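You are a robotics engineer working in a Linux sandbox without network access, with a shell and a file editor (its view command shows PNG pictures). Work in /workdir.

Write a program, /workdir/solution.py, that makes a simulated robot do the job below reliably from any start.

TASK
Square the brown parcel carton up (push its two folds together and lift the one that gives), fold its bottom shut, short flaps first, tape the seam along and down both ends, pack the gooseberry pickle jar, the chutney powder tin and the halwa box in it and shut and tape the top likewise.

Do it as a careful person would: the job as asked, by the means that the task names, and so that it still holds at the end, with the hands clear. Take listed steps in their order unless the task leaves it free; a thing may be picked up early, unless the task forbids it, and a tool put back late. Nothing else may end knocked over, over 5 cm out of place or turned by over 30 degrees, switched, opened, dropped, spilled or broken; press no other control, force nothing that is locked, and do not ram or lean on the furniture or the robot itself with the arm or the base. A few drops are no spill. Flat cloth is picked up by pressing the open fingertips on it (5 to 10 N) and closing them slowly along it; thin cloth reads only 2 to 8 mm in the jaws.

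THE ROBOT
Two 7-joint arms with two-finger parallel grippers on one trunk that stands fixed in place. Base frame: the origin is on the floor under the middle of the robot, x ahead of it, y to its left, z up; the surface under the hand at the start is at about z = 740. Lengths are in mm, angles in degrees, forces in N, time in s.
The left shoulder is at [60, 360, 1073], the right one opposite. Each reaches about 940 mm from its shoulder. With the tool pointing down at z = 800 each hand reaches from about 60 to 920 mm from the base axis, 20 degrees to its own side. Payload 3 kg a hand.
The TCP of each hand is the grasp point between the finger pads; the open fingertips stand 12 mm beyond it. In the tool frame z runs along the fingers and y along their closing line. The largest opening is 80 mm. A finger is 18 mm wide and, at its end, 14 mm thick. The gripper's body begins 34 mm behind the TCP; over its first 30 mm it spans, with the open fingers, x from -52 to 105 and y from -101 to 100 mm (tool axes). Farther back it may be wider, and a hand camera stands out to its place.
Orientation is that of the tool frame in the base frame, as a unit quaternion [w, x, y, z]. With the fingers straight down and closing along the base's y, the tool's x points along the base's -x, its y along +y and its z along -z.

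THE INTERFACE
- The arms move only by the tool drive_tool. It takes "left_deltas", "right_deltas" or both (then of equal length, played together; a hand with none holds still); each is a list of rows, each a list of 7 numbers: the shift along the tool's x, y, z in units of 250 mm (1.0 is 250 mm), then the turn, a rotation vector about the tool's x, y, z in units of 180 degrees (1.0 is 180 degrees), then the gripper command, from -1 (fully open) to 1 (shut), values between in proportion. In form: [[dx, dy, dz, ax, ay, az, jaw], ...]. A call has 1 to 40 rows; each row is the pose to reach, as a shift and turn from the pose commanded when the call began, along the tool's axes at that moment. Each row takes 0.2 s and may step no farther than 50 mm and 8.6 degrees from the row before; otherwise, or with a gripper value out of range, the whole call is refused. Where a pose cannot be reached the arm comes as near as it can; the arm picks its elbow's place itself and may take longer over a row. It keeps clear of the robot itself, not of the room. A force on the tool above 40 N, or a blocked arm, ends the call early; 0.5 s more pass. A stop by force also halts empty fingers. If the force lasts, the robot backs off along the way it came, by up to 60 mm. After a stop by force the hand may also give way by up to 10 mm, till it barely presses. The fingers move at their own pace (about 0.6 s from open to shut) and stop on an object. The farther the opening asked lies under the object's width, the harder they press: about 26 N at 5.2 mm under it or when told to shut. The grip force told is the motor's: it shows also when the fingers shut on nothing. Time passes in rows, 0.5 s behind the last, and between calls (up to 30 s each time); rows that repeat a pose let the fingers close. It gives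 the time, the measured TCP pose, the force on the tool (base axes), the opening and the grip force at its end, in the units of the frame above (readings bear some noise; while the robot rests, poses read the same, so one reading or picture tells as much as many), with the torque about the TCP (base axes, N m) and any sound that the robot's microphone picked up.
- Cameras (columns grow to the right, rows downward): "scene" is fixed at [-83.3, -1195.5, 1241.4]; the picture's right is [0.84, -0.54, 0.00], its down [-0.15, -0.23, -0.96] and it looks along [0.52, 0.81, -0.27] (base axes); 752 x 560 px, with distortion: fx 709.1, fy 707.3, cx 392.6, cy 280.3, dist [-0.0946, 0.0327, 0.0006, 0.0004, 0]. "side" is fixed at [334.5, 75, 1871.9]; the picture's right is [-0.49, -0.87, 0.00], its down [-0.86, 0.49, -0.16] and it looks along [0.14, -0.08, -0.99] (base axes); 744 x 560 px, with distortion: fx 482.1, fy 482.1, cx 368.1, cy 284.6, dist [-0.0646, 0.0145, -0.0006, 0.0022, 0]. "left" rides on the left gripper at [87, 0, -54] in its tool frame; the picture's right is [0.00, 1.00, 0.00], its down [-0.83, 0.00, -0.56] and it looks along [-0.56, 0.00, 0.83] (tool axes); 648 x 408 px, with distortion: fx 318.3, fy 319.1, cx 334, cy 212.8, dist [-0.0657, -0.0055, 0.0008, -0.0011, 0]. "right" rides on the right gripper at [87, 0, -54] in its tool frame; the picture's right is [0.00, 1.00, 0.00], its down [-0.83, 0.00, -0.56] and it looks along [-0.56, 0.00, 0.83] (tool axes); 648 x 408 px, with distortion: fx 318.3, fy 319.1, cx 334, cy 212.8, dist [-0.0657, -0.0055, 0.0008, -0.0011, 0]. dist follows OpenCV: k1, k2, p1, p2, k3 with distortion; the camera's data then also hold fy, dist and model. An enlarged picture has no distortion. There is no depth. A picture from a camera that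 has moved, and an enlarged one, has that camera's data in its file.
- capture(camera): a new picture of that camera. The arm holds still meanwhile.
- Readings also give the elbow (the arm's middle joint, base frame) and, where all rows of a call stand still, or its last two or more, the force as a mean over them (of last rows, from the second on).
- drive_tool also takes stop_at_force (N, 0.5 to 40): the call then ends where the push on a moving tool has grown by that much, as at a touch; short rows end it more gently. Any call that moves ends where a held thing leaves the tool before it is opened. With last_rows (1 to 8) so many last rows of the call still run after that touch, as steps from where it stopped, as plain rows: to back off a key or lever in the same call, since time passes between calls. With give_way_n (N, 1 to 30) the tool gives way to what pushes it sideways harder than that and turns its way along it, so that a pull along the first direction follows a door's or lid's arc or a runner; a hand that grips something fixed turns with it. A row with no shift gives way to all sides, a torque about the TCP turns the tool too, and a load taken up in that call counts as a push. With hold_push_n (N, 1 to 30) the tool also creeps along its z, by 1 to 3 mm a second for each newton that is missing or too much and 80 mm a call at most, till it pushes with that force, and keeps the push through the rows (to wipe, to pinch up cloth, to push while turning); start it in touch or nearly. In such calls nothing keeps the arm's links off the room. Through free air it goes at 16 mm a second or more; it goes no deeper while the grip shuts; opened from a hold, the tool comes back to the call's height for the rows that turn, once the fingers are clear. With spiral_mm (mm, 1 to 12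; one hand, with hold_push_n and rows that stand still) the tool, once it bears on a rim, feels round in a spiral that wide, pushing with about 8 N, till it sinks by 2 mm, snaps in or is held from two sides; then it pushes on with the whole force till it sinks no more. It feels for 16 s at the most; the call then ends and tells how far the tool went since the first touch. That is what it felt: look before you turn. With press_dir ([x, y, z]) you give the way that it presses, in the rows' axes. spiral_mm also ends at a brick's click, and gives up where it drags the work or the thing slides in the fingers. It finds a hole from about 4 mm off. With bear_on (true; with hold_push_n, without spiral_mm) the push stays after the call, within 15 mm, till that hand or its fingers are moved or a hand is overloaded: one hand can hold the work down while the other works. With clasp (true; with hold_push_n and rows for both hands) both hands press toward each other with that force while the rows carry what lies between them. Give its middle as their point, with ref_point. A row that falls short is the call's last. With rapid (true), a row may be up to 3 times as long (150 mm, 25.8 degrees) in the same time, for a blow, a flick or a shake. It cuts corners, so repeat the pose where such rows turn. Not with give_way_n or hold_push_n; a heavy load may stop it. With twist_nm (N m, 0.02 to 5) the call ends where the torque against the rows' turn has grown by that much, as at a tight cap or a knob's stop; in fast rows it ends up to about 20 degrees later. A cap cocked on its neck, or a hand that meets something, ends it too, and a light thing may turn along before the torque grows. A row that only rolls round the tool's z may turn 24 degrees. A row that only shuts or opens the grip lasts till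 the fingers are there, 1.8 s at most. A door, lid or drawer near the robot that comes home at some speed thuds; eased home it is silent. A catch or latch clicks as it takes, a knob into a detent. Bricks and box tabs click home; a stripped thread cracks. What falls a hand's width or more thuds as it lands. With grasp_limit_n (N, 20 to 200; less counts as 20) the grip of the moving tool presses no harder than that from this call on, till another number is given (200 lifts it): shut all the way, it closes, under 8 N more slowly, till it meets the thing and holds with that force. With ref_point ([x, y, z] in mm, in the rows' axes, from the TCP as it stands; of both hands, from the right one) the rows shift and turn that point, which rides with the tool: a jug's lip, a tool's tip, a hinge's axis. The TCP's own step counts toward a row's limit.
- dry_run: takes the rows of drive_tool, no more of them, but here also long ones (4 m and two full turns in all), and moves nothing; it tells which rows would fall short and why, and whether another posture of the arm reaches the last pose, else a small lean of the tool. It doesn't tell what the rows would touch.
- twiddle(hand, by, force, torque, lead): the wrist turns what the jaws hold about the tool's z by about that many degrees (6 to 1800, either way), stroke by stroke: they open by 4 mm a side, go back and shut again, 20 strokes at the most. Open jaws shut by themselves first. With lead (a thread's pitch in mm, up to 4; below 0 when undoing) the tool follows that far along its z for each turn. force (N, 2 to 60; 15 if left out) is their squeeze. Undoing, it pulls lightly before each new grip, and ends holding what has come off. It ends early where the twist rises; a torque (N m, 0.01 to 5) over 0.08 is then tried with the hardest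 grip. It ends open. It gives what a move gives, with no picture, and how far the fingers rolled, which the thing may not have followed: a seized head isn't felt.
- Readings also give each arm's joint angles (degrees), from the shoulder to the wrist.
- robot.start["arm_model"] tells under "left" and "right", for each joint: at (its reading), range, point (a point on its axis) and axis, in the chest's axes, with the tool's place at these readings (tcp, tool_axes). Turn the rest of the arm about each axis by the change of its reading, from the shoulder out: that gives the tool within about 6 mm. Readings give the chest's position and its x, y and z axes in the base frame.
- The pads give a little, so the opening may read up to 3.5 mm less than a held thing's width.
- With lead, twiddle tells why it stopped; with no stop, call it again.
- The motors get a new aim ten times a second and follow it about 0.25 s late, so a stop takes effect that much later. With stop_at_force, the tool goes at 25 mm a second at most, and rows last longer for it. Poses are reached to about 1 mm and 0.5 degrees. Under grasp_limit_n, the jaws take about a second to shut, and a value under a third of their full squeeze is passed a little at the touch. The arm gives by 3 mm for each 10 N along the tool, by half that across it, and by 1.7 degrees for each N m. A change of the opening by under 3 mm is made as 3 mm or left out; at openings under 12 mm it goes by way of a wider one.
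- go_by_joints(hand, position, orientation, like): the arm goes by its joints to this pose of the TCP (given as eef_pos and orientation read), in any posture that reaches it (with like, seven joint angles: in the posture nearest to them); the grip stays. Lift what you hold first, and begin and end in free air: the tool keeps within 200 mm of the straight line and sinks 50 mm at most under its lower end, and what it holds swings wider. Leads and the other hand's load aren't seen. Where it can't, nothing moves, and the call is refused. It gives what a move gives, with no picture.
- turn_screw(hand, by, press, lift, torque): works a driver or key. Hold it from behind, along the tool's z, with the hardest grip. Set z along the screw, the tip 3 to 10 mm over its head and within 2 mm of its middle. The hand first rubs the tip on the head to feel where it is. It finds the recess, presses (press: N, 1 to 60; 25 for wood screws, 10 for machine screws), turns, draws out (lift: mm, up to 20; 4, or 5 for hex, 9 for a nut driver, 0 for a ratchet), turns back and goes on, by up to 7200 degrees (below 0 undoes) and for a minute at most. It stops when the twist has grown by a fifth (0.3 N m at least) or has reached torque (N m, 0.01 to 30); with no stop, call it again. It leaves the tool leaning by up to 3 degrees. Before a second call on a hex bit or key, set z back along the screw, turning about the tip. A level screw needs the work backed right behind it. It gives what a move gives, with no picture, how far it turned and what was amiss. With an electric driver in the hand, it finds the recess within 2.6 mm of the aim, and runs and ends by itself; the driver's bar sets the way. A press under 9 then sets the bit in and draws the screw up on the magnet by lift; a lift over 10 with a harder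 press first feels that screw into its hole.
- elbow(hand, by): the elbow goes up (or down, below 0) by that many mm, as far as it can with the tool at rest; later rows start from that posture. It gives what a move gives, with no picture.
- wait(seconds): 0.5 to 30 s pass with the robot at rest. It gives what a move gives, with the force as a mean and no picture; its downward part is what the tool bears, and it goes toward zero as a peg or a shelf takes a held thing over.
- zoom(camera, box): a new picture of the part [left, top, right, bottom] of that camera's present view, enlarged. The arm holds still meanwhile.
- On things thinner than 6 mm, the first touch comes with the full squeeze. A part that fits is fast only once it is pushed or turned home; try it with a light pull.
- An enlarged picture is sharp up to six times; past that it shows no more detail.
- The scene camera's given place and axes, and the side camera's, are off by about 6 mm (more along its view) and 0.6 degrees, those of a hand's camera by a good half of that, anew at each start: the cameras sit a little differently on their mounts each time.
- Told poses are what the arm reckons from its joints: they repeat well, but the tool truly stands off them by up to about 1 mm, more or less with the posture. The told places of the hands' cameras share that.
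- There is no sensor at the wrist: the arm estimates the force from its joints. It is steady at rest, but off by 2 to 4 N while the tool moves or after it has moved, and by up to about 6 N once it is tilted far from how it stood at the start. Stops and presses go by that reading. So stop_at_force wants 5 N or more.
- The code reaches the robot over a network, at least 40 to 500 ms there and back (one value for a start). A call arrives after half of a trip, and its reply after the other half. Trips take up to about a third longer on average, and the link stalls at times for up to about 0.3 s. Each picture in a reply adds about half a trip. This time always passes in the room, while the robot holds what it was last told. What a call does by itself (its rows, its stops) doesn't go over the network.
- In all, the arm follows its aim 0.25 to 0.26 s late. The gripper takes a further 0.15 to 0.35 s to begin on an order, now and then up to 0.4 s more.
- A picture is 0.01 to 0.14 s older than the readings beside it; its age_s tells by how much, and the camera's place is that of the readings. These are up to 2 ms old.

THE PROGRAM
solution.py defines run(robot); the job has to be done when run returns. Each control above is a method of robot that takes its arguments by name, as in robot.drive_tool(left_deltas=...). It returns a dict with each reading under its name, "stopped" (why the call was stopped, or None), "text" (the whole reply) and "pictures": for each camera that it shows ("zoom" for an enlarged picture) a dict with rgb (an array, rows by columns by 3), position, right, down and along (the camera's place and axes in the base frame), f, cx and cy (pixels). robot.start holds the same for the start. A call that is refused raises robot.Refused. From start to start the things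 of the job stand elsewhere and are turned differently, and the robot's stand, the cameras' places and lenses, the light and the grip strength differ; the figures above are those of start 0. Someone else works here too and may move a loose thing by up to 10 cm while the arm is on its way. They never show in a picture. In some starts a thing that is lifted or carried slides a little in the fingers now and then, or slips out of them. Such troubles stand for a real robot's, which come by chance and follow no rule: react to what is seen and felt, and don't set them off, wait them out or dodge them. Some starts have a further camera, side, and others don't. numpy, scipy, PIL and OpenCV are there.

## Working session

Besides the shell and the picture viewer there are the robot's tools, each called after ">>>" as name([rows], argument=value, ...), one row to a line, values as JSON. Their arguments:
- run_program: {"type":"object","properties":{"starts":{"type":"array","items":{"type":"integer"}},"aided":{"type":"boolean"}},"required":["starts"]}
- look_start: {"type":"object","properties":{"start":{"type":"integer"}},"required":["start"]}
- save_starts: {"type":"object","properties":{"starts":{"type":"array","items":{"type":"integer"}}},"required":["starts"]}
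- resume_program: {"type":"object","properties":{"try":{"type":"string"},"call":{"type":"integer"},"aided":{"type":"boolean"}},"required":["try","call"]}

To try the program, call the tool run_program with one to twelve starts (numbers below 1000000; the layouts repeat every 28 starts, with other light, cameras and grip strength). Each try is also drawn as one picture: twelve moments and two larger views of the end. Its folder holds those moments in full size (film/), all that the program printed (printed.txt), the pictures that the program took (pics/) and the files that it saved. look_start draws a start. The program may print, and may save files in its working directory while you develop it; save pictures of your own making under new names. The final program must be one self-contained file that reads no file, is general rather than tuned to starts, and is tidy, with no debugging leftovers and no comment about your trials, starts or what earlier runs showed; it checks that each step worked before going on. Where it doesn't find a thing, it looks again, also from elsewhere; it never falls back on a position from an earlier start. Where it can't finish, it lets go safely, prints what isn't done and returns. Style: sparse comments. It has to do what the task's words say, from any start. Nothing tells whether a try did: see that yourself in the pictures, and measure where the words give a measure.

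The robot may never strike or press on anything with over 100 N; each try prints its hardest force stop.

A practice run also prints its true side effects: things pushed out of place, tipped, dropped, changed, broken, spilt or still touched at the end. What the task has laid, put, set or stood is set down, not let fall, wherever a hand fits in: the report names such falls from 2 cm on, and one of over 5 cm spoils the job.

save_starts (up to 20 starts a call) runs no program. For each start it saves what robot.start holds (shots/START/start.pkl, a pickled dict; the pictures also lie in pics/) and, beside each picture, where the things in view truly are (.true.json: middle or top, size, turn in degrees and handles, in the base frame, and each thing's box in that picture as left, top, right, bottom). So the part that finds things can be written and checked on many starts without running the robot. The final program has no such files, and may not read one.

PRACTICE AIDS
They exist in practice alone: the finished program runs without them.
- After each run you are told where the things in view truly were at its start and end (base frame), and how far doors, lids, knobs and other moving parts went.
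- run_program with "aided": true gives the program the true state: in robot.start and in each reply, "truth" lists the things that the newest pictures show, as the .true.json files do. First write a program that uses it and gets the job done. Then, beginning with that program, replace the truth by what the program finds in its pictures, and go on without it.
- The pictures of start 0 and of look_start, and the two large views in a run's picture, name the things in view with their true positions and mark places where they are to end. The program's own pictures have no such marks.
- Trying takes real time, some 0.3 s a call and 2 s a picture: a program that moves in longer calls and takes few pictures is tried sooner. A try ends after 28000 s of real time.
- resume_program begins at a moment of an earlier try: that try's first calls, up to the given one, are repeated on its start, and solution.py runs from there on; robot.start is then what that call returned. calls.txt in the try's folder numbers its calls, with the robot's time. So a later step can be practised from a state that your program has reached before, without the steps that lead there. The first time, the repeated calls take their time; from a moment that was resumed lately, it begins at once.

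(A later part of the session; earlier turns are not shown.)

```bash
cd /workdir; cat p/00_base.py p/10_arm.py p/15_ground.py
```

```text
"""Erect a flat carton, tape its bottom, pack three items and tape its top.

Carton axes: e runs along its length (to the robot's right), n across it (away from the robot).
Lengths are in mm, angles in degrees. A hand pose is (position, rotation matrix[, opening]).
"""
import dataclasses
import functools
import itertools
import math

import cv2
import numpy as np
from scipy.ndimage import gaussian_filter1d, map_coordinates
from scipy.optimize import least_squares
from scipy.spatial.transform import Rotation

TABLE = 740.0
HANDS = ('left', 'right')
SIDE = {'left': -1, 'right': 1}


class Failed(Exception):
    """A step could not be done."""


# ---------------------------------------------------------------- geometry

def V(*a):
    return np.array(a, float)


def sind(a):
    return math.sin(math.radians(a))


def cosd(a):
    return math.cos(math.radians(a))


def wrap(a, period=360):
    return (a + period / 2) % period - period / 2


def unit(v):
    return np.asarray(v, float) / np.linalg.norm(v)


def heading(a):
    return V(cosd(a), sind(a), 0)


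def azimuth(v):
    return math.degrees(math.atan2(v[1], v[0]))


def rot(axis, deg):
    return cv2.Rodrigues(unit(axis) * math.radians(deg))[0]


def rotvec(R):
    return Rotation.from_matrix(R).as_rotvec()


def frame(z, x):
    """Tool axes with the fingers along z and the camera towards x."""
    z = unit(z)
    x = unit(x - z * (x @ z))
    return np.column_stack([x, np.cross(z, x), z])


def tip_at(point, R, x=0.0, y=0.0):
    """Hand pose that puts the point (x, y) of the fingertips' end face at point."""
    return point - R @ V(x, y, 12), R


def shifted(pose, by):
    return (pose[0] + by, *pose[1:])


def between(a, b, rows):
    turn = rotvec(a[1].T @ b[1])
    return [(a[0] + (b[0] - a[0]) * t, a[1] @ cv2.Rodrigues(turn * t)[0]) for t in np.arange(1, rows + 1) / rows]


def row_count(a, b, step, turn):
    angle = math.degrees(np.linalg.norm(rotvec(a[1].T @ b[1])))
    return max(1, math.ceil(np.linalg.norm(b[0] - a[0]) / step), math.ceil(angle / turn))


X, Y, UP = np.eye(3)
DOWN = frame(-UP, -X)


class Spot:
    """A place and heading on the table."""

    def __init__(self, x, y, yaw):
        self.c, self.yaw = V(x, y, TABLE), yaw
        self.e, self.n = heading(yaw), heading(yaw + 90)

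    def at(self, s=0.0, n=0.0, z=0.0):
        return self.c + self.e * s + self.n * n + UP * z

    def moved(self, s=0.0, n=0.0):
        return Spot(*self.at(s, n)[:2], self.yaw)


# ---------------------------------------------------------------- arms

STRETCHED = 27.0  # elbow angle of the longest reach
LINKS = 21  # spheres around an arm's links

# Solids are modelled as rows of spheres (x, y, z, radius).
HAND = np.array([(0, y, z, 9) for y in (-32, 0, 32) for z in (3, -12, -27)]
                + [(0, y, z, 22) for y in np.linspace(-80, 80, 7) for z in (-55, -80)]
                + [(-36, 0, -66, 19), (89, 0, -69, 21), (62, 0, -82, 10), (45, 0, -95, 10)]
                + [(0, 0, z, 46) for z in (-125, -160, -210, -245)], float)
GUN = np.array([(-68, 28, 22, 55), (-118, -8, 38, 30), (-164, -33, 53, 20), (72, 0, -24, 16), (105, 0, -34, 16)], float)


def placed(solid, pose):
    return np.column_stack([solid[:, :3] @ pose[1].T + pose[0], solid[:, 3]])


def gap(a, b):
    return float((np.linalg.norm(a[:, None, :3] - b[None, :, :3], axis=2) - a[:, None, 3] - b[None, :, 3]).min())


class Arm:
    """Kinematics of one arm, used to choose postures."""

    def __init__(self, start, hand):
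        model, chest = start['arm_model'][hand], np.array(start['chest axes'], float).T
        origin = np.array(start['chest position'], float)
        self.side, self.zero = SIDE[hand], np.array(model['at'], float)
        self.low, self.high = np.array(model['range'], float).T
        self.low[3] = max(self.low[3], STRETCHED)
        self.points = np.array(model['point'], float) @ chest.T + origin
        self.axes = np.array([unit(chest @ a) for a in np.array(model['axis'], float)])
        self.tcp = chest @ np.array(model['tcp'], float) + origin
        self.tool = Rotation.from_matrix(chest @ np.array(model['tool_axes'], float).T).as_matrix()
        self.skew = np.array([np.cross(np.eye(3), a) for a in self.axes])

    def forward(self, q):
        a = np.radians(q - self.zero)[:, None, None]
        turns = np.eye(3) + np.sin(a) * self.skew + (1 - np.cos(a)) * (self.skew @ self.skew)
        R, t, points, axes = np.eye(3), np.zeros(3), np.empty((7, 3)), np.empty((7, 3))
        for i in range(7):
            points[i], axes[i] = R @ self.points[i] + t, R @ self.axes[i]
            R = R @ turns[i]
            t = points[i] - R @ self.points[i]
        return R @ self.tcp + t, R @ self.tool, points, axes

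    def solve(self, q, pose, relax=2, steps=20):
        """Joint angles near q for the pose, and their distance from the limits (below 0: not reached)."""
        for i in range(relax + steps):
            p, R, points, axes = self.forward(q)
            miss = np.r_[(pose[0] - p) / 300, cv2.Rodrigues(pose[1] @ R.T)[0][:, 0]]
            if i >= relax and np.linalg.norm(miss) < 2e-3:
                return q, float(np.minimum(q - self.low, self.high - q).min())
            J = np.vstack([np.cross(axes, p - points).T / 300, axes.T])
            inverse = J.T @ np.linalg.inv(J @ J.T + 1e-4 * np.eye(6))
            move = inverse @ miss
            if i < relax:
                inward = -0.06 * ((2 * q - self.low - self.high) / (self.high - self.low)) ** 5
                move += inward - inverse @ (J @ inward)
            move *= min(1.0, 0.35 / max(1e-9, abs(move).max()))
            q = np.clip(q + np.degrees(move), self.low, self.high)
        return q, -100 * float(np.linalg.norm(miss))

    def follow(self, q, way):
        """Postures along the way, and the smallest margin met."""
        q, worst = self.solve(np.array(q, float), way[0], steps=60)
        postures = [q]
        for a, b in zip(way, way[1:]):
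            for pose in between(a, b, row_count(a, b, 70, 20)):
                q, margin = self.solve(q, pose)
                worst = min(worst, margin)
            postures.append(q)
        return postures, worst

    def keeps_close(self, q, route):
        """Whether a straight move of the joints to the route's end stays near the route, and the tool near a straight line."""
        line = np.linspace(q, route[-1], len(route) + 1)
        path, wanted = (np.array([self.forward(q)[0] for q in qs]) for qs in (line, route))
        chord = np.linspace(path[0], path[-1], 20)
        return (np.linalg.norm(path[1:] - wanted, axis=1).max() < 50 and path[:, 2].min() > chord[:, 2].min() - 30
                and np.linalg.norm(path[:, None] - chord, axis=2).min(1).max() < 150)

    def body(self, q):
        """Spheres around the links and, after these, around the hand."""
        p, R, points, axes = self.forward(q)
        shoulder, elbow, wrist = points[0], points[3], points[4]
        upper, fore, across = unit(points[2] - shoulder), axes[4] * np.sign(axes[4] @ (wrist - elbow)), axes[5] * self.side
        links = ([(*(shoulder - UP * k), 65) for k in (0, 100, 200)] + [(*(shoulder + axes[1] * k), 58) for k in (-75, 75)]
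                 + [(*(shoulder + upper * k), 58) for k in (110, 170, 230)] + [(*(elbow + axes[3] * k), 55) for k in (-58, 0, 58)]
                 + [(*(wrist - fore * k + across * out), r) for k, out, r in (
                     (320, 0, 54), (265, 0, 54), (220, 0, 54), (180, 50, 42), (140, 80, 28), (100, 88, 28), (55, 95, 28),
                     (0, 30, 50), (0, 82, 50), (0, -5, 45))])
        return np.vstack([links, placed(HAND, (p, R))])


# ---------------------------------------------------------------- table map

def rectangle(spot, s, n):
    return np.array([spot.at(a, b) for a, b in ((s[0], n[0]), (s[1], n[0]), (s[1], n[1]), (s[0], n[1]))])


def circle(middle, radius):
    return np.array([middle + radius * heading(a) for a in range(0, 360, 15)])


def dotted(outline, z=0.0):
    """Points along a closed outline, as spheres without a radius."""
    points = np.vstack([np.linspace(a, b, 2 + int(np.linalg.norm(b - a) / 20)) for a, b in zip(outline, np.roll(outline, 1, 0))])
    return np.column_stack([points + UP * z, np.zeros(len(points))])


def gun_outlines(spot):
    head = np.vstack([circle(spot.at(36.5, 11), 53), circle(spot.at(141, -50), 13), spot.at(-21, -30), spot.at(150, -10)])
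    return [cv2.convexHull(head[:, :2].astype(np.float32))[:, 0], rectangle(spot, (-153, -21), (-30, -5))]


class Ground:
    """Map of the table top and of what stands on it."""
    CELL, CORNER, SHAPE = 4.0, V(100, -900), (260, 400)

    def __init__(self):
        self.things, self.table = {}, None

    def points(self):
        cells = np.stack(np.indices(self.SHAPE), -1)
        return np.dstack([self.CORNER + cells * self.CELL, np.full(self.SHAPE, TABLE)])

    def look_up(self, field, points):
        cells = np.clip(np.rint((points[:, :2] - self.CORNER) / self.CELL).astype(int), 0, np.array(self.SHAPE) - 1)
        return field[cells[:, 0], cells[:, 1]]

    def fill(self, outlines):
        mask = np.zeros(self.SHAPE, np.uint8)
        for outline in outlines:
            cells = (outline[:, :2] - self.CORNER) / self.CELL
            cv2.fillPoly(mask, [np.rint(cells[:, ::-1] * 16).astype(np.int32)], 1, shift=4)
        return mask > 0

    def distance(self, mask):
        """Distance of each cell from the masked area, negative within it."""
        outside, inside = (cv2.distanceTransform(m.astype(np.uint8), cv2.DIST_L2, 5) for m in (~mask, mask))
        return np.minimum(outside - inside, 500) * self.CELL

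    def mark(self, name, top, outlines):
        self.things[name] = top, self.distance(self.fill(outlines))

    def clearance(self, solid, ignore=()):
        least = 1000.0
        for name, (top, field) in self.things.items():
            if name not in ignore:
                aside, above = self.look_up(field, solid), solid[:, 2] - TABLE - top
                apart = np.where((aside > 0) & (above > 0), np.hypot(aside, above), np.maximum(aside, above))
                least = min(least, float((apart - solid[:, 3]).min()))
        return least

    def support(self, points):
        """How far the points lie within the table's edges."""
        return float(-self.look_up(self.table, points).max())
```

```bash
cd /workdir; cat p/20_rig.py
```

```text
# ---------------------------------------------------------------- motion

class Blocked(Failed):
    """A move ended early."""


class Refused(Blocked):
    """A move was not begun."""


class Slipped(Blocked):
    """What a hand held has left it."""


def key(left=None, right=None, step=45, turn=8):
    """One waypoint of a way; a hand without a pose holds still. step and turn set the speed."""
    return {'left': left, 'right': right, 'step': step, 'turn': turn}


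def pair(pose_of, step=45, turn=8):
    return key(pose_of(-1), pose_of(1), step, turn)


def jaws(pose, opening):
    return pose[0], pose[1], opening


def tracks(way):
    """The poses of each hand that the way uses, in step with each other and closely spaced."""
    poses = {h: [k[h] for k in way] for h in HANDS if any(k[h] for k in way)}
    for own in poses.values():
        for i, pose in enumerate(own):
            own[i] = pose or (own[i - 1] if i else next(p for p in own if p))
    out = {h: own[:1] for h, own in poses.items()}
    for i in range(1, len(way)):
        rows = max(row_count(own[i - 1], own[i], 50, 15) for own in poses.values())
        for h, own in poses.items():
            out[h] += between(own[i - 1], own[i], rows)
    return out


class Rig:
    """The robot, driven by hand poses in the base frame."""

    def __init__(self, robot, ground):
        self.robot, self.reply, self.ground = robot, robot.start, ground
        self.arms = {h: Arm(robot.start, h) for h in HANDS}
        self.aim = {h: jaws(self.pose(h), 80) for h in HANDS}
        self.load = dict.fromkeys(HANDS)
        self.heard = ''

    def pose(self, hand):
        w, x, y, z = self.reply[hand + '_orientation']
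        return V(*self.reply[hand + '_eef_pos']), Rotation.from_quat([x, y, z, w]).as_matrix()

    def joints(self, hand):
        return V(*self.reply[hand + '_joint angles'])

    def opening(self, hand):
        return self.reply[hand + '_grip_width']

    def force(self, hand):
        return V(*self.reply[hand + '_ft_force'])

    def send(self, control, **arguments):
        try:
            self.reply = getattr(self.robot, control)(**arguments)
        except self.robot.Refused as refusal:
            raise Refused(str(refusal)) from None
        self.heard += ' '.join(line for line in self.reply['text'].split('\n') if line.startswith('heard'))

    def resume(self, hands):
        for h in hands:
            self.aim[h] = jaws(self.pose(h), self.aim[h][2])

    def follow(self, way, **options):
        """Drive along the way. Returns False if stop_at_force ended it."""
        rows = {h: [] for h in HANDS if any(k[h] for k in way)}
        at = {h: self.aim[h] for h in rows}
        for k in way:
            to = {h: (*k[h], at[h][2])[:3] if k[h] else at[h] for h in rows}
            count = max(row_count(at[h], to[h], k['step'], k['turn']) for h in rows)
            for h in rows:
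                rows[h] += [jaws(pose, to[h][2]) for pose in between(at[h], to[h], count)]
            at = to
        total = len(next(iter(rows.values())))
        return all(self.drive({h: own[i:i + 40] for h, own in rows.items()}, options) for i in range(0, total, 40))

    def deltas(self, rows):
        deltas = {}
        for h, own in rows.items():
            origin, axes, _ = self.aim[h]
            deltas[h + '_deltas'] = [[*(axes.T @ (p - origin) / 250).tolist(), *(rotvec(axes.T @ R) / math.pi).tolist(), 1 - w / 40]
                                     for p, R, w in own]
        return deltas

    def drive(self, rows, options):
        self.send('drive_tool', **self.deltas(rows), **options)
        self.aim.update({h: own[-1] for h, own in rows.items()})
        why = self.reply['stopped']
        if not why and 'out of reach' in self.reply['text']:
            why = 'a pose is out of reach'
        if not why:
            return True
        self.resume(rows)
        if 'stop_at_force' in options and 'limit' not in why and 'force' in why:
            return False
        raise (Slipped if 'left the tool' in why else Blocked)(why)

    def solid(self, hand, q):
        body = self.arms[hand].body(q)
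        if self.load[hand] is None:
            return body
        return np.vstack([body, placed(self.load[hand], self.arms[hand].forward(q))])

    def room(self, hand, postures):
        """How near the arm's links come to the table and what stands on it."""
        links = np.vstack([self.arms[hand].body(q)[11:LINKS] for q in postures])
        return min(self.ground.clearance(links), (links[:, 2] - links[:, 3]).min() - TABLE - 20)

    def postures(self, hand, track):
        """Ways for the arm to follow the track, best first: (worth, postures, whether it needs a change of posture)."""
        arm, now = self.arms[hand], self.joints(hand)
        lead, lead_margin = arm.follow(now, [self.pose(hand), track[0]])
        starts, middle = [(lead[-1], False)] * (lead_margin > 0), len(track) // 2
        seeds = V(0, 10, 40, 120, 0, 70, -40) + np.random.default_rng(1).normal(size=(20, 7)) * V(40, 35, 40, 20, 70, 25, 80)
        for seed in seeds:
            q, margin = arm.solve(np.clip(seed, arm.low, arm.high), track[middle], relax=25, steps=40)
            if margin > 0:
                q, margin = arm.solve(arm.follow(q, track[middle::-1])[0][-1], track[0], relax=6)
                if margin > 9 and all(abs(q - other).max() > 12 for other, _ in starts):
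                    starts.append((q, True))
        found = []
        for q, change in starts:
            qs, margin = arm.follow(q, track)
            effort = change * (6 + 0.01 * abs(q - now).sum()) + 0.02 * (abs(q[0]) + abs(q[2]))
            found.append((min(margin, self.room(hand, qs) / 3, 22) - effort, qs, change))
        return sorted(found, key=lambda f: -f[0])[:6]

    def ease(self, hand, way):
        """The worth of the hand's best postures for the way."""
        return max((worth for worth, _, _ in self.postures(hand, tracks(way)[hand])), default=-100)

    def plan(self, way, failed):
        """The changes of posture, by hand, that suit the way best, keep the arms apart and avoid the failed sets."""
        choices = {h: [(worth, qs[0], change, [self.solid(h, q) for q in qs]) for worth, qs, change in self.postures(h, track)]
                   for h, track in tracks(way).items()}

        def worth(chosen):
            own = [choice[0] for choice in chosen.values()]
            if len(own) > 1:
                apart = min(min(gap(a[:LINKS], b), gap(a, b[:LINKS])) for a, b in zip(chosen['left'][3], chosen['right'][3]))
                own.append(min(apart - 25, 40) / 2)
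            return min(own) + 0.1 * sum(own) - 30 * sum(all(abs(chosen[h][1] - q).max() < 10 for h, q in bad.items()) for bad in failed)

        sets = [dict(zip(choices, chosen)) for chosen in itertools.product(*choices.values())]
        if not sets:
            raise Blocked('no posture reaches the work')
        return {h: choice[1] for h, choice in max(sets, key=worth).items() if choice[2]}

    def make_way(self, hand, postures):
        """Move the other hand aside if the arm would come near it in these postures."""
        other = HANDS[hand == 'left']
        if min(gap(self.solid(hand, q), self.solid(other, self.joints(other))) for q in postures) < 50:
            p, R, _ = self.aim[other]
            self.follow([key(**{other: (V(420, -SIDE[other] * 450, max(p[2], TABLE + 400)), R)})])

    def change_posture(self, hand, posture):
        """Go to the posture by the joints, in legs along a route that stays high."""
        arm, now = self.arms[hand], self.joints(hand)

        def legs(via):
            return np.vstack([np.linspace(a, b, 2 + int(abs(b - a).max() / 15))[1:] for a, b in ((now, via), (via, posture))])

        def worth(via):
            moving = np.vstack([self.solid(hand, q)[LINKS - 3:] for q in legs(via)])
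            room = min(self.ground.clearance(moving), (moving[:, 2] - moving[:, 3]).min() - TABLE - 130, moving[:, 0].min() - 100)
            return min(room, 60) - 0.1 * np.linalg.norm(via - middle)

        middle = (now + posture) / 2
        noise = np.random.default_rng(1).normal(size=(30, 7)) * V(20, 20, 20, 20, 30, 30, 10)
        route = legs(max(np.clip(np.vstack([middle, middle + noise]), arm.low + 18, arm.high - 18), key=worth))
        self.make_way(hand, route)
        while len(route):
            count = next(n for n in range(len(route), 0, -1) if n == 1 or arm.keeps_close(self.joints(hand), route[:n]))
            p, R = arm.forward(route[count - 1])[:2]
            x, y, z, w = Rotation.from_matrix(R).as_quat().tolist()
            self.send('go_by_joints', hand=hand, position=p.tolist(), orientation=[w, x, y, z], like=route[count - 1].tolist())
            self.resume([hand])
            if self.reply['stopped']:
                raise Blocked(self.reply['stopped'])
            route = route[count:]

    def faults(self, way):
        """The sets of present postures, by hand, in which the way cannot be followed."""
        track = tracks(way)
        postures = {h: self.arms[h].follow(self.joints(h), [self.pose(h)] + own)[0][1:] for h, own in track.items()}
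        if len(track) == 1:
            self.make_way(*next(iter(postures.items())))
        chosen = np.unique(np.linspace(0, len(next(iter(track.values()))) - 1, 40).round().astype(int))
        text = self.rehearse({h: [own[i] for i in chosen] for h, own in track.items()})
        if 'other arm' in text:
            return [{h: postures[h][0] for h in track}]
        return [{h: postures[h][0]} for h in track if f'{h} hand would fall short' in text or self.room(h, postures[h]) < 5]

    def rehearse(self, rows):
        """What the robot says about the rows, or about as many of them as it takes."""
        try:
            return self.robot.dry_run(**self.deltas({h: [jaws(pose, 80) for pose in own] for h, own in rows.items()}))['text']
        except self.robot.Refused:
            count = len(next(iter(rows.values()))) * 4 // 5
            return self.rehearse({h: own[:count] for h, own in rows.items()}) if count else ''

    def enter(self, way, spot):
        """Bring the hands to the way's start, in fit postures and by way of high poses on their own sides of the spot."""
        outer, failed = {}, []
        for h, ((p, R, *_), *_) in tracks(way).items():
            y = spot.c[1] - SIDE[h] * max(190, SIDE[h] * (spot.c[1] - p[1]))
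            outer[h] = V(min(p[0], 520), y, max(p[2], TABLE + 350)), R
        whole = [key(**outer)] + way
        for _ in range(4):
            faults = self.faults(whole)
            if not faults:
                break
            failed += faults
            for h, posture in self.plan(whole, failed).items():
                try:
                    self.change_posture(h, posture)
                except Refused:
                    failed.append({h: posture})
        self.follow([key(**outer), key(**{h: next(k[h] for k in way if k[h]) for h in outer})])
```

```bash
cd /workdir; cat p/30_poses.py p/35_ways.py
```

```text
# ---------------------------------------------------------------- hand poses

def heel_pose(tube, s, z, lean):
    """Left fingertips against the left fold of the lying carton."""
    R = frame(tube.e * sind(lean) - UP * cosd(lean), tube.e)
    return tip_at(tube.at(s, 0, z + 18 * sind(lean)), R, 9)


def fold_pose(tube, s, z):
    """Right fingertips against the right fold of the lying carton."""
    return tip_at(tube.at(s, 0, z), frame(-UP, -tube.e), 9)


def straddle_pose(tube, angle, dz, lean, ds=0.0):
    """Right hand with one finger on the lying carton's upper wall and one beside its corner."""
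    R = frame(-tube.e * sind(lean) - UP * cosd(lean), -tube.n)
    return tip_at(tube.at(65 + 140 * cosd(angle) + ds, 0, 7 + 140 * sind(angle) + dz), R, 0, 20)


def crease_pose(box, side, hinge, inset, dz):
    """Fingertips on a short flap, inset from its hinge."""
    R = frame(-side * box.e * cosd(37) - UP * sind(37), UP)
    return tip_at(box.at(side * (101.7 - inset), 0, hinge + dz), R, -9)


def keeper_pose(box, z, n=-28.0, lean=0.0):
    """Left hand with one finger on each short flap."""
    return tip_at(box.at(0, n, z), frame(box.n * sind(lean) - UP * cosd(lean), -box.n))


def flap_pose(box, side, hinge, angle, reach, lean, x, back=0.0):
    """The fingers touch a long flap that is folded in by angle, reach from its hinge, at x and back from their ends."""
    R = frame(-side * box.n * sind(lean) - UP * cosd(lean), side * box.n)
    inset, z = reach * sind(angle) - 1.8 * cosd(angle), reach * cosd(angle) + 1.8 * sind(angle)
    return tip_at(box.at(0, side * (71.7 - inset), hinge + z) + R[:, 2] * back, R, x)


def spread_pose(box, side, angle, out=0.0, dz=0.0):
    """Fingertips on the inner face of a long top flap that is folded out by angle."""
    lean = np.interp(angle, [10, 65], [24, 6])
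    R = frame(-side * box.n * sind(lean) - UP * cosd(lean), side * box.n)
    edge, back = (9, 14) if angle < 90 + lean else (-9, 30)
    slope = max(lean, angle)
    n = 71.7 + 70 * sind(angle) - back * sind(slope) - 1.8 * cosd(angle) + out
    z = 103 + 70 * cosd(angle) - back * cosd(slope) + 1.8 * sind(angle) + dz
    return tip_at(box.at(0, side * n, z), R, edge)


def seam_pose(box, s, z, lean=0.0, n=0.0):
    """Left hand with one finger on each long flap."""
    return tip_at(box.at(s, n, z), frame(box.e * sind(lean) - UP * cosd(lean), box.e))


def clasp_pose(box, side, tilt, lift=0.0, squeeze=0.0):
    """Fingertips on an end wall of the upturned carton, which has rolled away by tilt."""
    roll, up = rot(box.e, -tilt), rot(box.e, 50) @ UP
    R = frame(-side * box.e * cosd(12) - up * sind(12), up)
    middle = box.at(0, 0, 87 * cosd(tilt) + 73.3 * sind(tilt) + lift)
    return middle + roll @ (side * box.e * (103.5 - squeeze) - box.n * 38 + UP * 58 - R @ V(9, 0, 12)), roll @ R


def nudge_pose(box, side, squeeze, z):
    """Open fingertips against an end wall."""
    return tip_at(box.at(side * (103.5 - squeeze), 0, z), frame(-side * box.e - UP, UP), 9)


GUN_IN_HAND = frame(V(sind(18), 0, -cosd(18)), -X)


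def roller_pose(box, s, z, pitch, lean=0.0, n=0.0):
    """Right hand holding the gun with its roller across the seam; pitch 0 has the handle above the roller."""
    x = -UP * cosd(pitch) - box.e * sind(pitch)
    gun = rot(box.e, lean) @ np.column_stack([x, np.cross(box.n, x), box.n])
    return box.at(s, n, z) - gun @ V(172.5, -33, 0), gun @ GUN_IN_HAND




# ---------------------------------------------------------------- ways

def dragging_way(route):
    """The right fingertips press on the flat carton and slide it along the route."""
    def on(spot, z):
        return jaws(tip_at(spot.at(70, 0, z), frame(-UP, -spot.n)), 80)

    return ([key(right=on(route[0], 120)), key(right=on(route[0], 22)), key(right=on(route[0], 4), step=6)]
            + [key(right=on(spot, 4), step=14, turn=3) for spot in route[1:]] + [key(right=on(route[-1], 120))])


def opening_way(tube):
    """Both hands push the folds together and the right one lifts its fold."""
    def lifted(angle, shift):
        squeeze, lean = np.interp(angle, [8, 20], [6, 4]), np.clip(angle - 30, 8, 50)
        level = angle - math.degrees(18 * (sind(lean) - sind(8)) / 200)
        return key(heel_pose(tube, shift + squeeze - 100, np.interp(angle, [12, 30], [0, 1.5]), lean),
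                   fold_pose(tube, shift - squeeze + 100 + 140 * cosd(level), 140 * sind(level) + np.interp(level, [2, 30, 90], [3, 4.5, 3])))

    def beside(out, left, right, step):
        return key(jaws(heel_pose(tube, -100 - out, left, 8), 50), jaws(fold_pose(tube, 240 + out, right), 50), step)

    way = [beside(12, 120, 120, 45), beside(12, 18, 18, 45), beside(12, 0, 6.5, 7), beside(1, 0, 6.5, 6), beside(-6, 0, 8, 2.5)]
    way += [lifted(a, np.interp(a, [30, 70], [0, 60])) for a in np.linspace(4, 88, 35)]
    way += [lifted(a, 60) for a in np.linspace(85, 42, 13)]
    left, right = shifted(way[-1]['left'], -20 * tube.e), shifted(way[-1]['right'], 25 * tube.e)
    return way + [key(left, right, 9), key(shifted(left, UP * 250), shifted(right, UP * 170))]


def bending_way(tube, angle):
    """The right hand takes the raised corner on past square, so that the folds lose their set."""
    way = [key(jaws(heel_pose(tube, -115, 140, 15), 50), jaws(straddle_pose(tube, angle, 80, 20, 12), 40)),
           key(heel_pose(tube, -115, 8, 15), straddle_pose(tube, angle, 15, 20, 12)),
           key(heel_pose(tube, -104, 1.5, 15), straddle_pose(tube, angle, 4, 20, 12), 7)]
    for a in np.linspace(angle, 84, 20):
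        moved = tube.moved(np.interp(a, [angle + 8, 84], [0, 75]))
        way.append(key(heel_pose(moved, -101, 1.5, np.clip(a - 28, 15, 50)),
                       straddle_pose(moved, a, np.interp(a, [angle, 78, 84], [4, 3, 2]), 20)))
    heel = way[-1]['left']
    way += [key(right=straddle_pose(moved, 86, -1, 20)), key(right=straddle_pose(moved, 88, -4, 20))]
    way += [key(shifted(heel, tube.e * s + UP * z)) for s, z in ((-30, 10), (-60, 220), (-260, 260))]
    way += [key(right=straddle_pose(moved, a, np.interp(a, [90, 120], [-4, -2]), np.interp(a, [90, 110], [20, 0])))
            for a in np.linspace(91, 131, 15)]
    way += [key(right=straddle_pose(moved, a, np.interp(a, [60, 105, 120], [3, -3, -2]), 0)) for a in np.linspace(128, 60, 21)]
    return way + [key(right=straddle_pose(moved, 60, 150, 0))]


def standing_way(tube, angle, goal, foot, hand):
    """The hand takes the lying carton by its upper near flap and stands it at goal: (approach, carry, retreat)."""
    height, start = 140 * sind(angle) + 7, tube.at(70 * cosd(angle))

    def grip(tilt, bend, t, lift, slide):
        turn = rot(UP, t * wrap(goal.yaw - tube.yaw)) @ rot(-tube.e, tilt)
        middle = start + (goal.c - start) * t + tube.n * slide + UP * (foot * sind(tilt) + height / 2 * cosd(tilt) + lift)
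        along = rot(-tube.e, bend) @ tube.n
        return middle + turn @ (UP * (height / 2 - 1.7) - tube.n * 51 - along * 48), turn @ frame(along, SIDE[hand] * tube.e)

    carry = [grip(8 + 82 * t, 27 * (1 - t), t, np.interp(t, [0, .3, 1], [0, 12, 15]), 9 * (1 - t)) for t in np.linspace(0, 1, 19)]
    around = grip(0, 0, 0, 0, 0)[0], carry[0][1]
    before, down = shifted(around, UP * 5 - tube.n * 55), shifted(carry[-1], -15 * UP)
    stages = ([(jaws(shifted(before, UP * 130), 80), 45), (before, 45), (around, 20), (jaws(around, 40), 45),
               (jaws(carry[0], 30), 8), (jaws(carry[0], 0), 45)],
              [(pose, 25) for pose in carry[1:]] + [(down, 4)], [(jaws(down, 40), 45), (shifted(down, UP * 90), 30)])
    return [[key(**{hand: pose}, step=step) for pose, step in stage] for stage in stages]


def crease_key(box, hinge, inset, dz, step=45):
    return pair(lambda side: jaws(crease_pose(box, side, hinge, inset, dz), 0), step)


def creasing_way(box, hinge, depth):
    """Both hands fold the short flaps in: (approach, press, retreat)."""
    return ([crease_key(box, hinge, *at) for at in ((-28, 120), (-28, 35), (-12, 35, 15), (0, 32, 7), (17, 22, 7))],
            [crease_key(box, hinge, 17, depth, 5)],
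            [crease_key(box, hinge, *at) for at in ((17, 30, 12), (-5, 45, 15), (-28, 120))])


def folding_way(box, hinge, spread):
    """The left hand keeps the short flaps down while the right folds the far flap, then folds the near one."""
    def push(side, lean):
        def at(angle, reach, lean, x, back=0, out=0, dz=0):
            return jaws(shifted(flap_pose(box, side, hinge + 4, angle, reach, lean, x, back), side * box.n * out + UP * dz), 30)

        if spread:
            before = [at(-75, 70, 15, -9, 14, 14, 130), at(-75, 70, 15, -9, 14, 14), at(-50, 70, 15, -9, 14), at(-25, 70, 15, -9, 14),
                      at(-8, 70, 25, -9, 2), at(10, 70, lean, -3)]
        else:
            before = [at(0, 70, lean, 3, 0, 30, 70), at(0, 70, lean, 3, 0, 22), at(0, 70, lean, 3), at(15, 70, lean, 0)]
        stroke = [at(30, 70, lean, -2), at(45, 70, lean, -3), at(60, 46, lean, 9), at(75, 35, lean, 9), at(90, 28, lean, 9, dz=-4)]
        return before[:2], before[2:] + stroke, [at(60, 35, lean, 9), at(40, 45, lean, -9, 0, 20, 90)]

    def keeper(z, n=-28):
        return jaws(keeper_pose(box, hinge + z, n, 6), 80)

    far, near = push(1, 40), push(-1, 38)
    way = [key(keeper(110), far[0][0]), key(keeper(48)), key(keeper(-8), step=12), key(right=far[0][1])]
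    way += [key(right=pose, step=9, turn=4) for pose in far[1]]
    way += [key(keeper(40), step=20), key(keeper(95, -45))] + [key(pose) for pose in near[0]]
    way += [key(pose, step=9, turn=4) for pose in near[1] + near[1][-1:] * 15]
    return way + [key(near[2][0], far[2][0], 12), key(near[2][1], far[2][1], 30)]


def gun_pose(gun, lift=0.0, tilt=18):
    return gun.at(-29, -17.5, 29 + lift), frame(gun.e * sind(tilt) - UP * cosd(tilt), -gun.e)


def over_gun(gun):
    return key(right=jaws(gun_pose(gun.moved(-60), 220, 0), 60))


def gripping_way(gun):
    """The fingers slide along the handle up to the roll, which then keeps the gun from swivelling: (grip, lift)."""
    def at(s, lift, opening, step=45):
        return key(right=jaws(gun_pose(gun.moved(s), lift), opening), step=step)

    return ([at(-16, 55, 60), at(-16, 0, 60, 12), *[at(-16, 0, 30)] * 4, at(4, 0, 30, 4), at(4, 0, 0)],
            [at(4, 30, 0, 8), at(0, 330, 0, 25)])


def taping_way(box, top, rake=10):
    """The left hand holds the flaps while the gun rolls up one end, along the seam and down the other, in stages."""
    def roller(s, z, pitch, n=0, step=45):
        return key(right=roller_pose(box, s, top + z, pitch, 0, n), step=step, turn=8 if step > 20 else 5)

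    def holder(s, z, n=0, step=45):
        return key(jaws(seam_pose(box, s, top + z, 12 * (s < 0), n), 54), step=step)

    passing = 150 - top
    return {
        'ready': [key(holder(-430, 300 - top, -200)['left'], roller(150, passing + 60, 30, -170)['right']), roller(-135, passing, 10, -140),
                  roller(-140, passing, 10), roller(-130, -48, 10), holder(-200, 300 - top, -240),
                  holder(20, 70, -200), holder(70, 58, -90), holder(70, 55, 0, 25), holder(70, -5, 0, 10), roller(-130, -48, rake)],
        'up': [roller(-118, -48, rake, 0, 12), roller(-109, -48, rake, 0, 3), roller(-109, -4, rake, 0, 5)],
        'over': [roller(-108, 5, rake * 0.8, 0, 5), roller(-100, 9, rake * 0.4, 0, 12), roller(-88, 8, 8, 0, 12), roller(-70, 8, 8, 0, 6)],
        'along': [holder(70, 20, 0, 12), holder(70, 28, -110, 30), holder(-20, 50, -205),
                  roller(20, 9, 12, 0, 8), roller(75, 9, 25, 0, 8), roller(95, 10, 45, 0, 6),
                  holder(-70, 25, -130), holder(-70, 15, 0, 30), holder(-70, -5, 0, 5)],
        'down': [roller(107, 7, 58, 0, 5), roller(114, -2, 72, 0, 5), roller(113, -10, 85, 0, 5), roller(112, -48, 85, 0, 5)],
        'cut': [roller(128, -48, 80, 0, 8), roller(165, -40, 40, 0, 12), roller(250, -35, 15, 0, 12)],
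        'clear': [holder(-70, 40, 0, 20), key(holder(-70, 200, -120)['left'], roller(250, passing + 60, 15)['right'])],
    }


def turning_way(box, goal):
    """Both hands turn the upturned carton to goal, clasp its ends and roll it onto its far side."""
    def along(t):
        return Spot(*(box.c + (goal.c - box.c) * t)[:2], box.yaw + wrap(goal.yaw - box.yaw) * t)

    def clasp(tilt, lift, squeeze, step=8):
        return pair(lambda side: jaws(clasp_pose(goal, side, tilt, lift, squeeze), 26), step, 5 if step < 20 else 8)

    def nudge(t, squeeze, z, step):
        return pair(lambda side: jaws(nudge_pose(along(t), side, squeeze, z), 70), step, 3)

    way = [nudge(0, -35, 270, 45), nudge(0, -20, 150, 45)] + [nudge(t, 0, 150, 9) for t in np.linspace(0, 1, 5)] + [nudge(1, -15, 150, 9)]
    way += [clasp(0, 0, -20, 45), clasp(0, 0, -3), clasp(0, 0, 4, 3)] + [clasp(tilt, 12, 4) for tilt in np.linspace(0, 90, 13)]
    return way + [clasp(90, 0, 4, 5), clasp(90, 0, -25, 15), clasp(90, 200, -50, 45)]


def spreading_way(box):
    """Both hands bend the long top flaps outwards, out of the way of the packing."""
    def at(angle, out=0, dz=0, step=9):
        return pair(lambda side: jaws(spread_pose(box, side, angle, out, dz), 50), step)

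    return ([at(0, 30, 90, 45), at(0, -18, 35, 45), at(0, -18, 15, 15), at(0, -8, 0, 15)]
            + [at(a) for a in (*range(0, 120, 10), 118, 100, 80, 60, 45)] + [at(45, 0, 130, 45)])


def item_pose(spot, z, lean):
    """Left hand over an item, its camera towards spot.e and leaning that way."""
    return spot.at(0, 0, z), frame(-UP * cosd(lean) - spot.e * sind(lean), spot.e)


def survey_key(x):
    """Both cameras look over the table."""
    return pair(lambda side: (V(x, -100 - side * 310, TABLE + 420), DOWN))


def near_key(spot):
    """Both cameras look at the spot slantwise."""
    return pair(lambda side: (spot.c + V(-150, -side * 150, 330), frame(-UP, heading(180 + side * 45))))


def perch_key(spot):
    """Both cameras look down at the spot, each from its own side."""
    return pair(lambda side: (spot.c + V(-83, -side * 190, 476), frame(-UP, -side * Y)))
```

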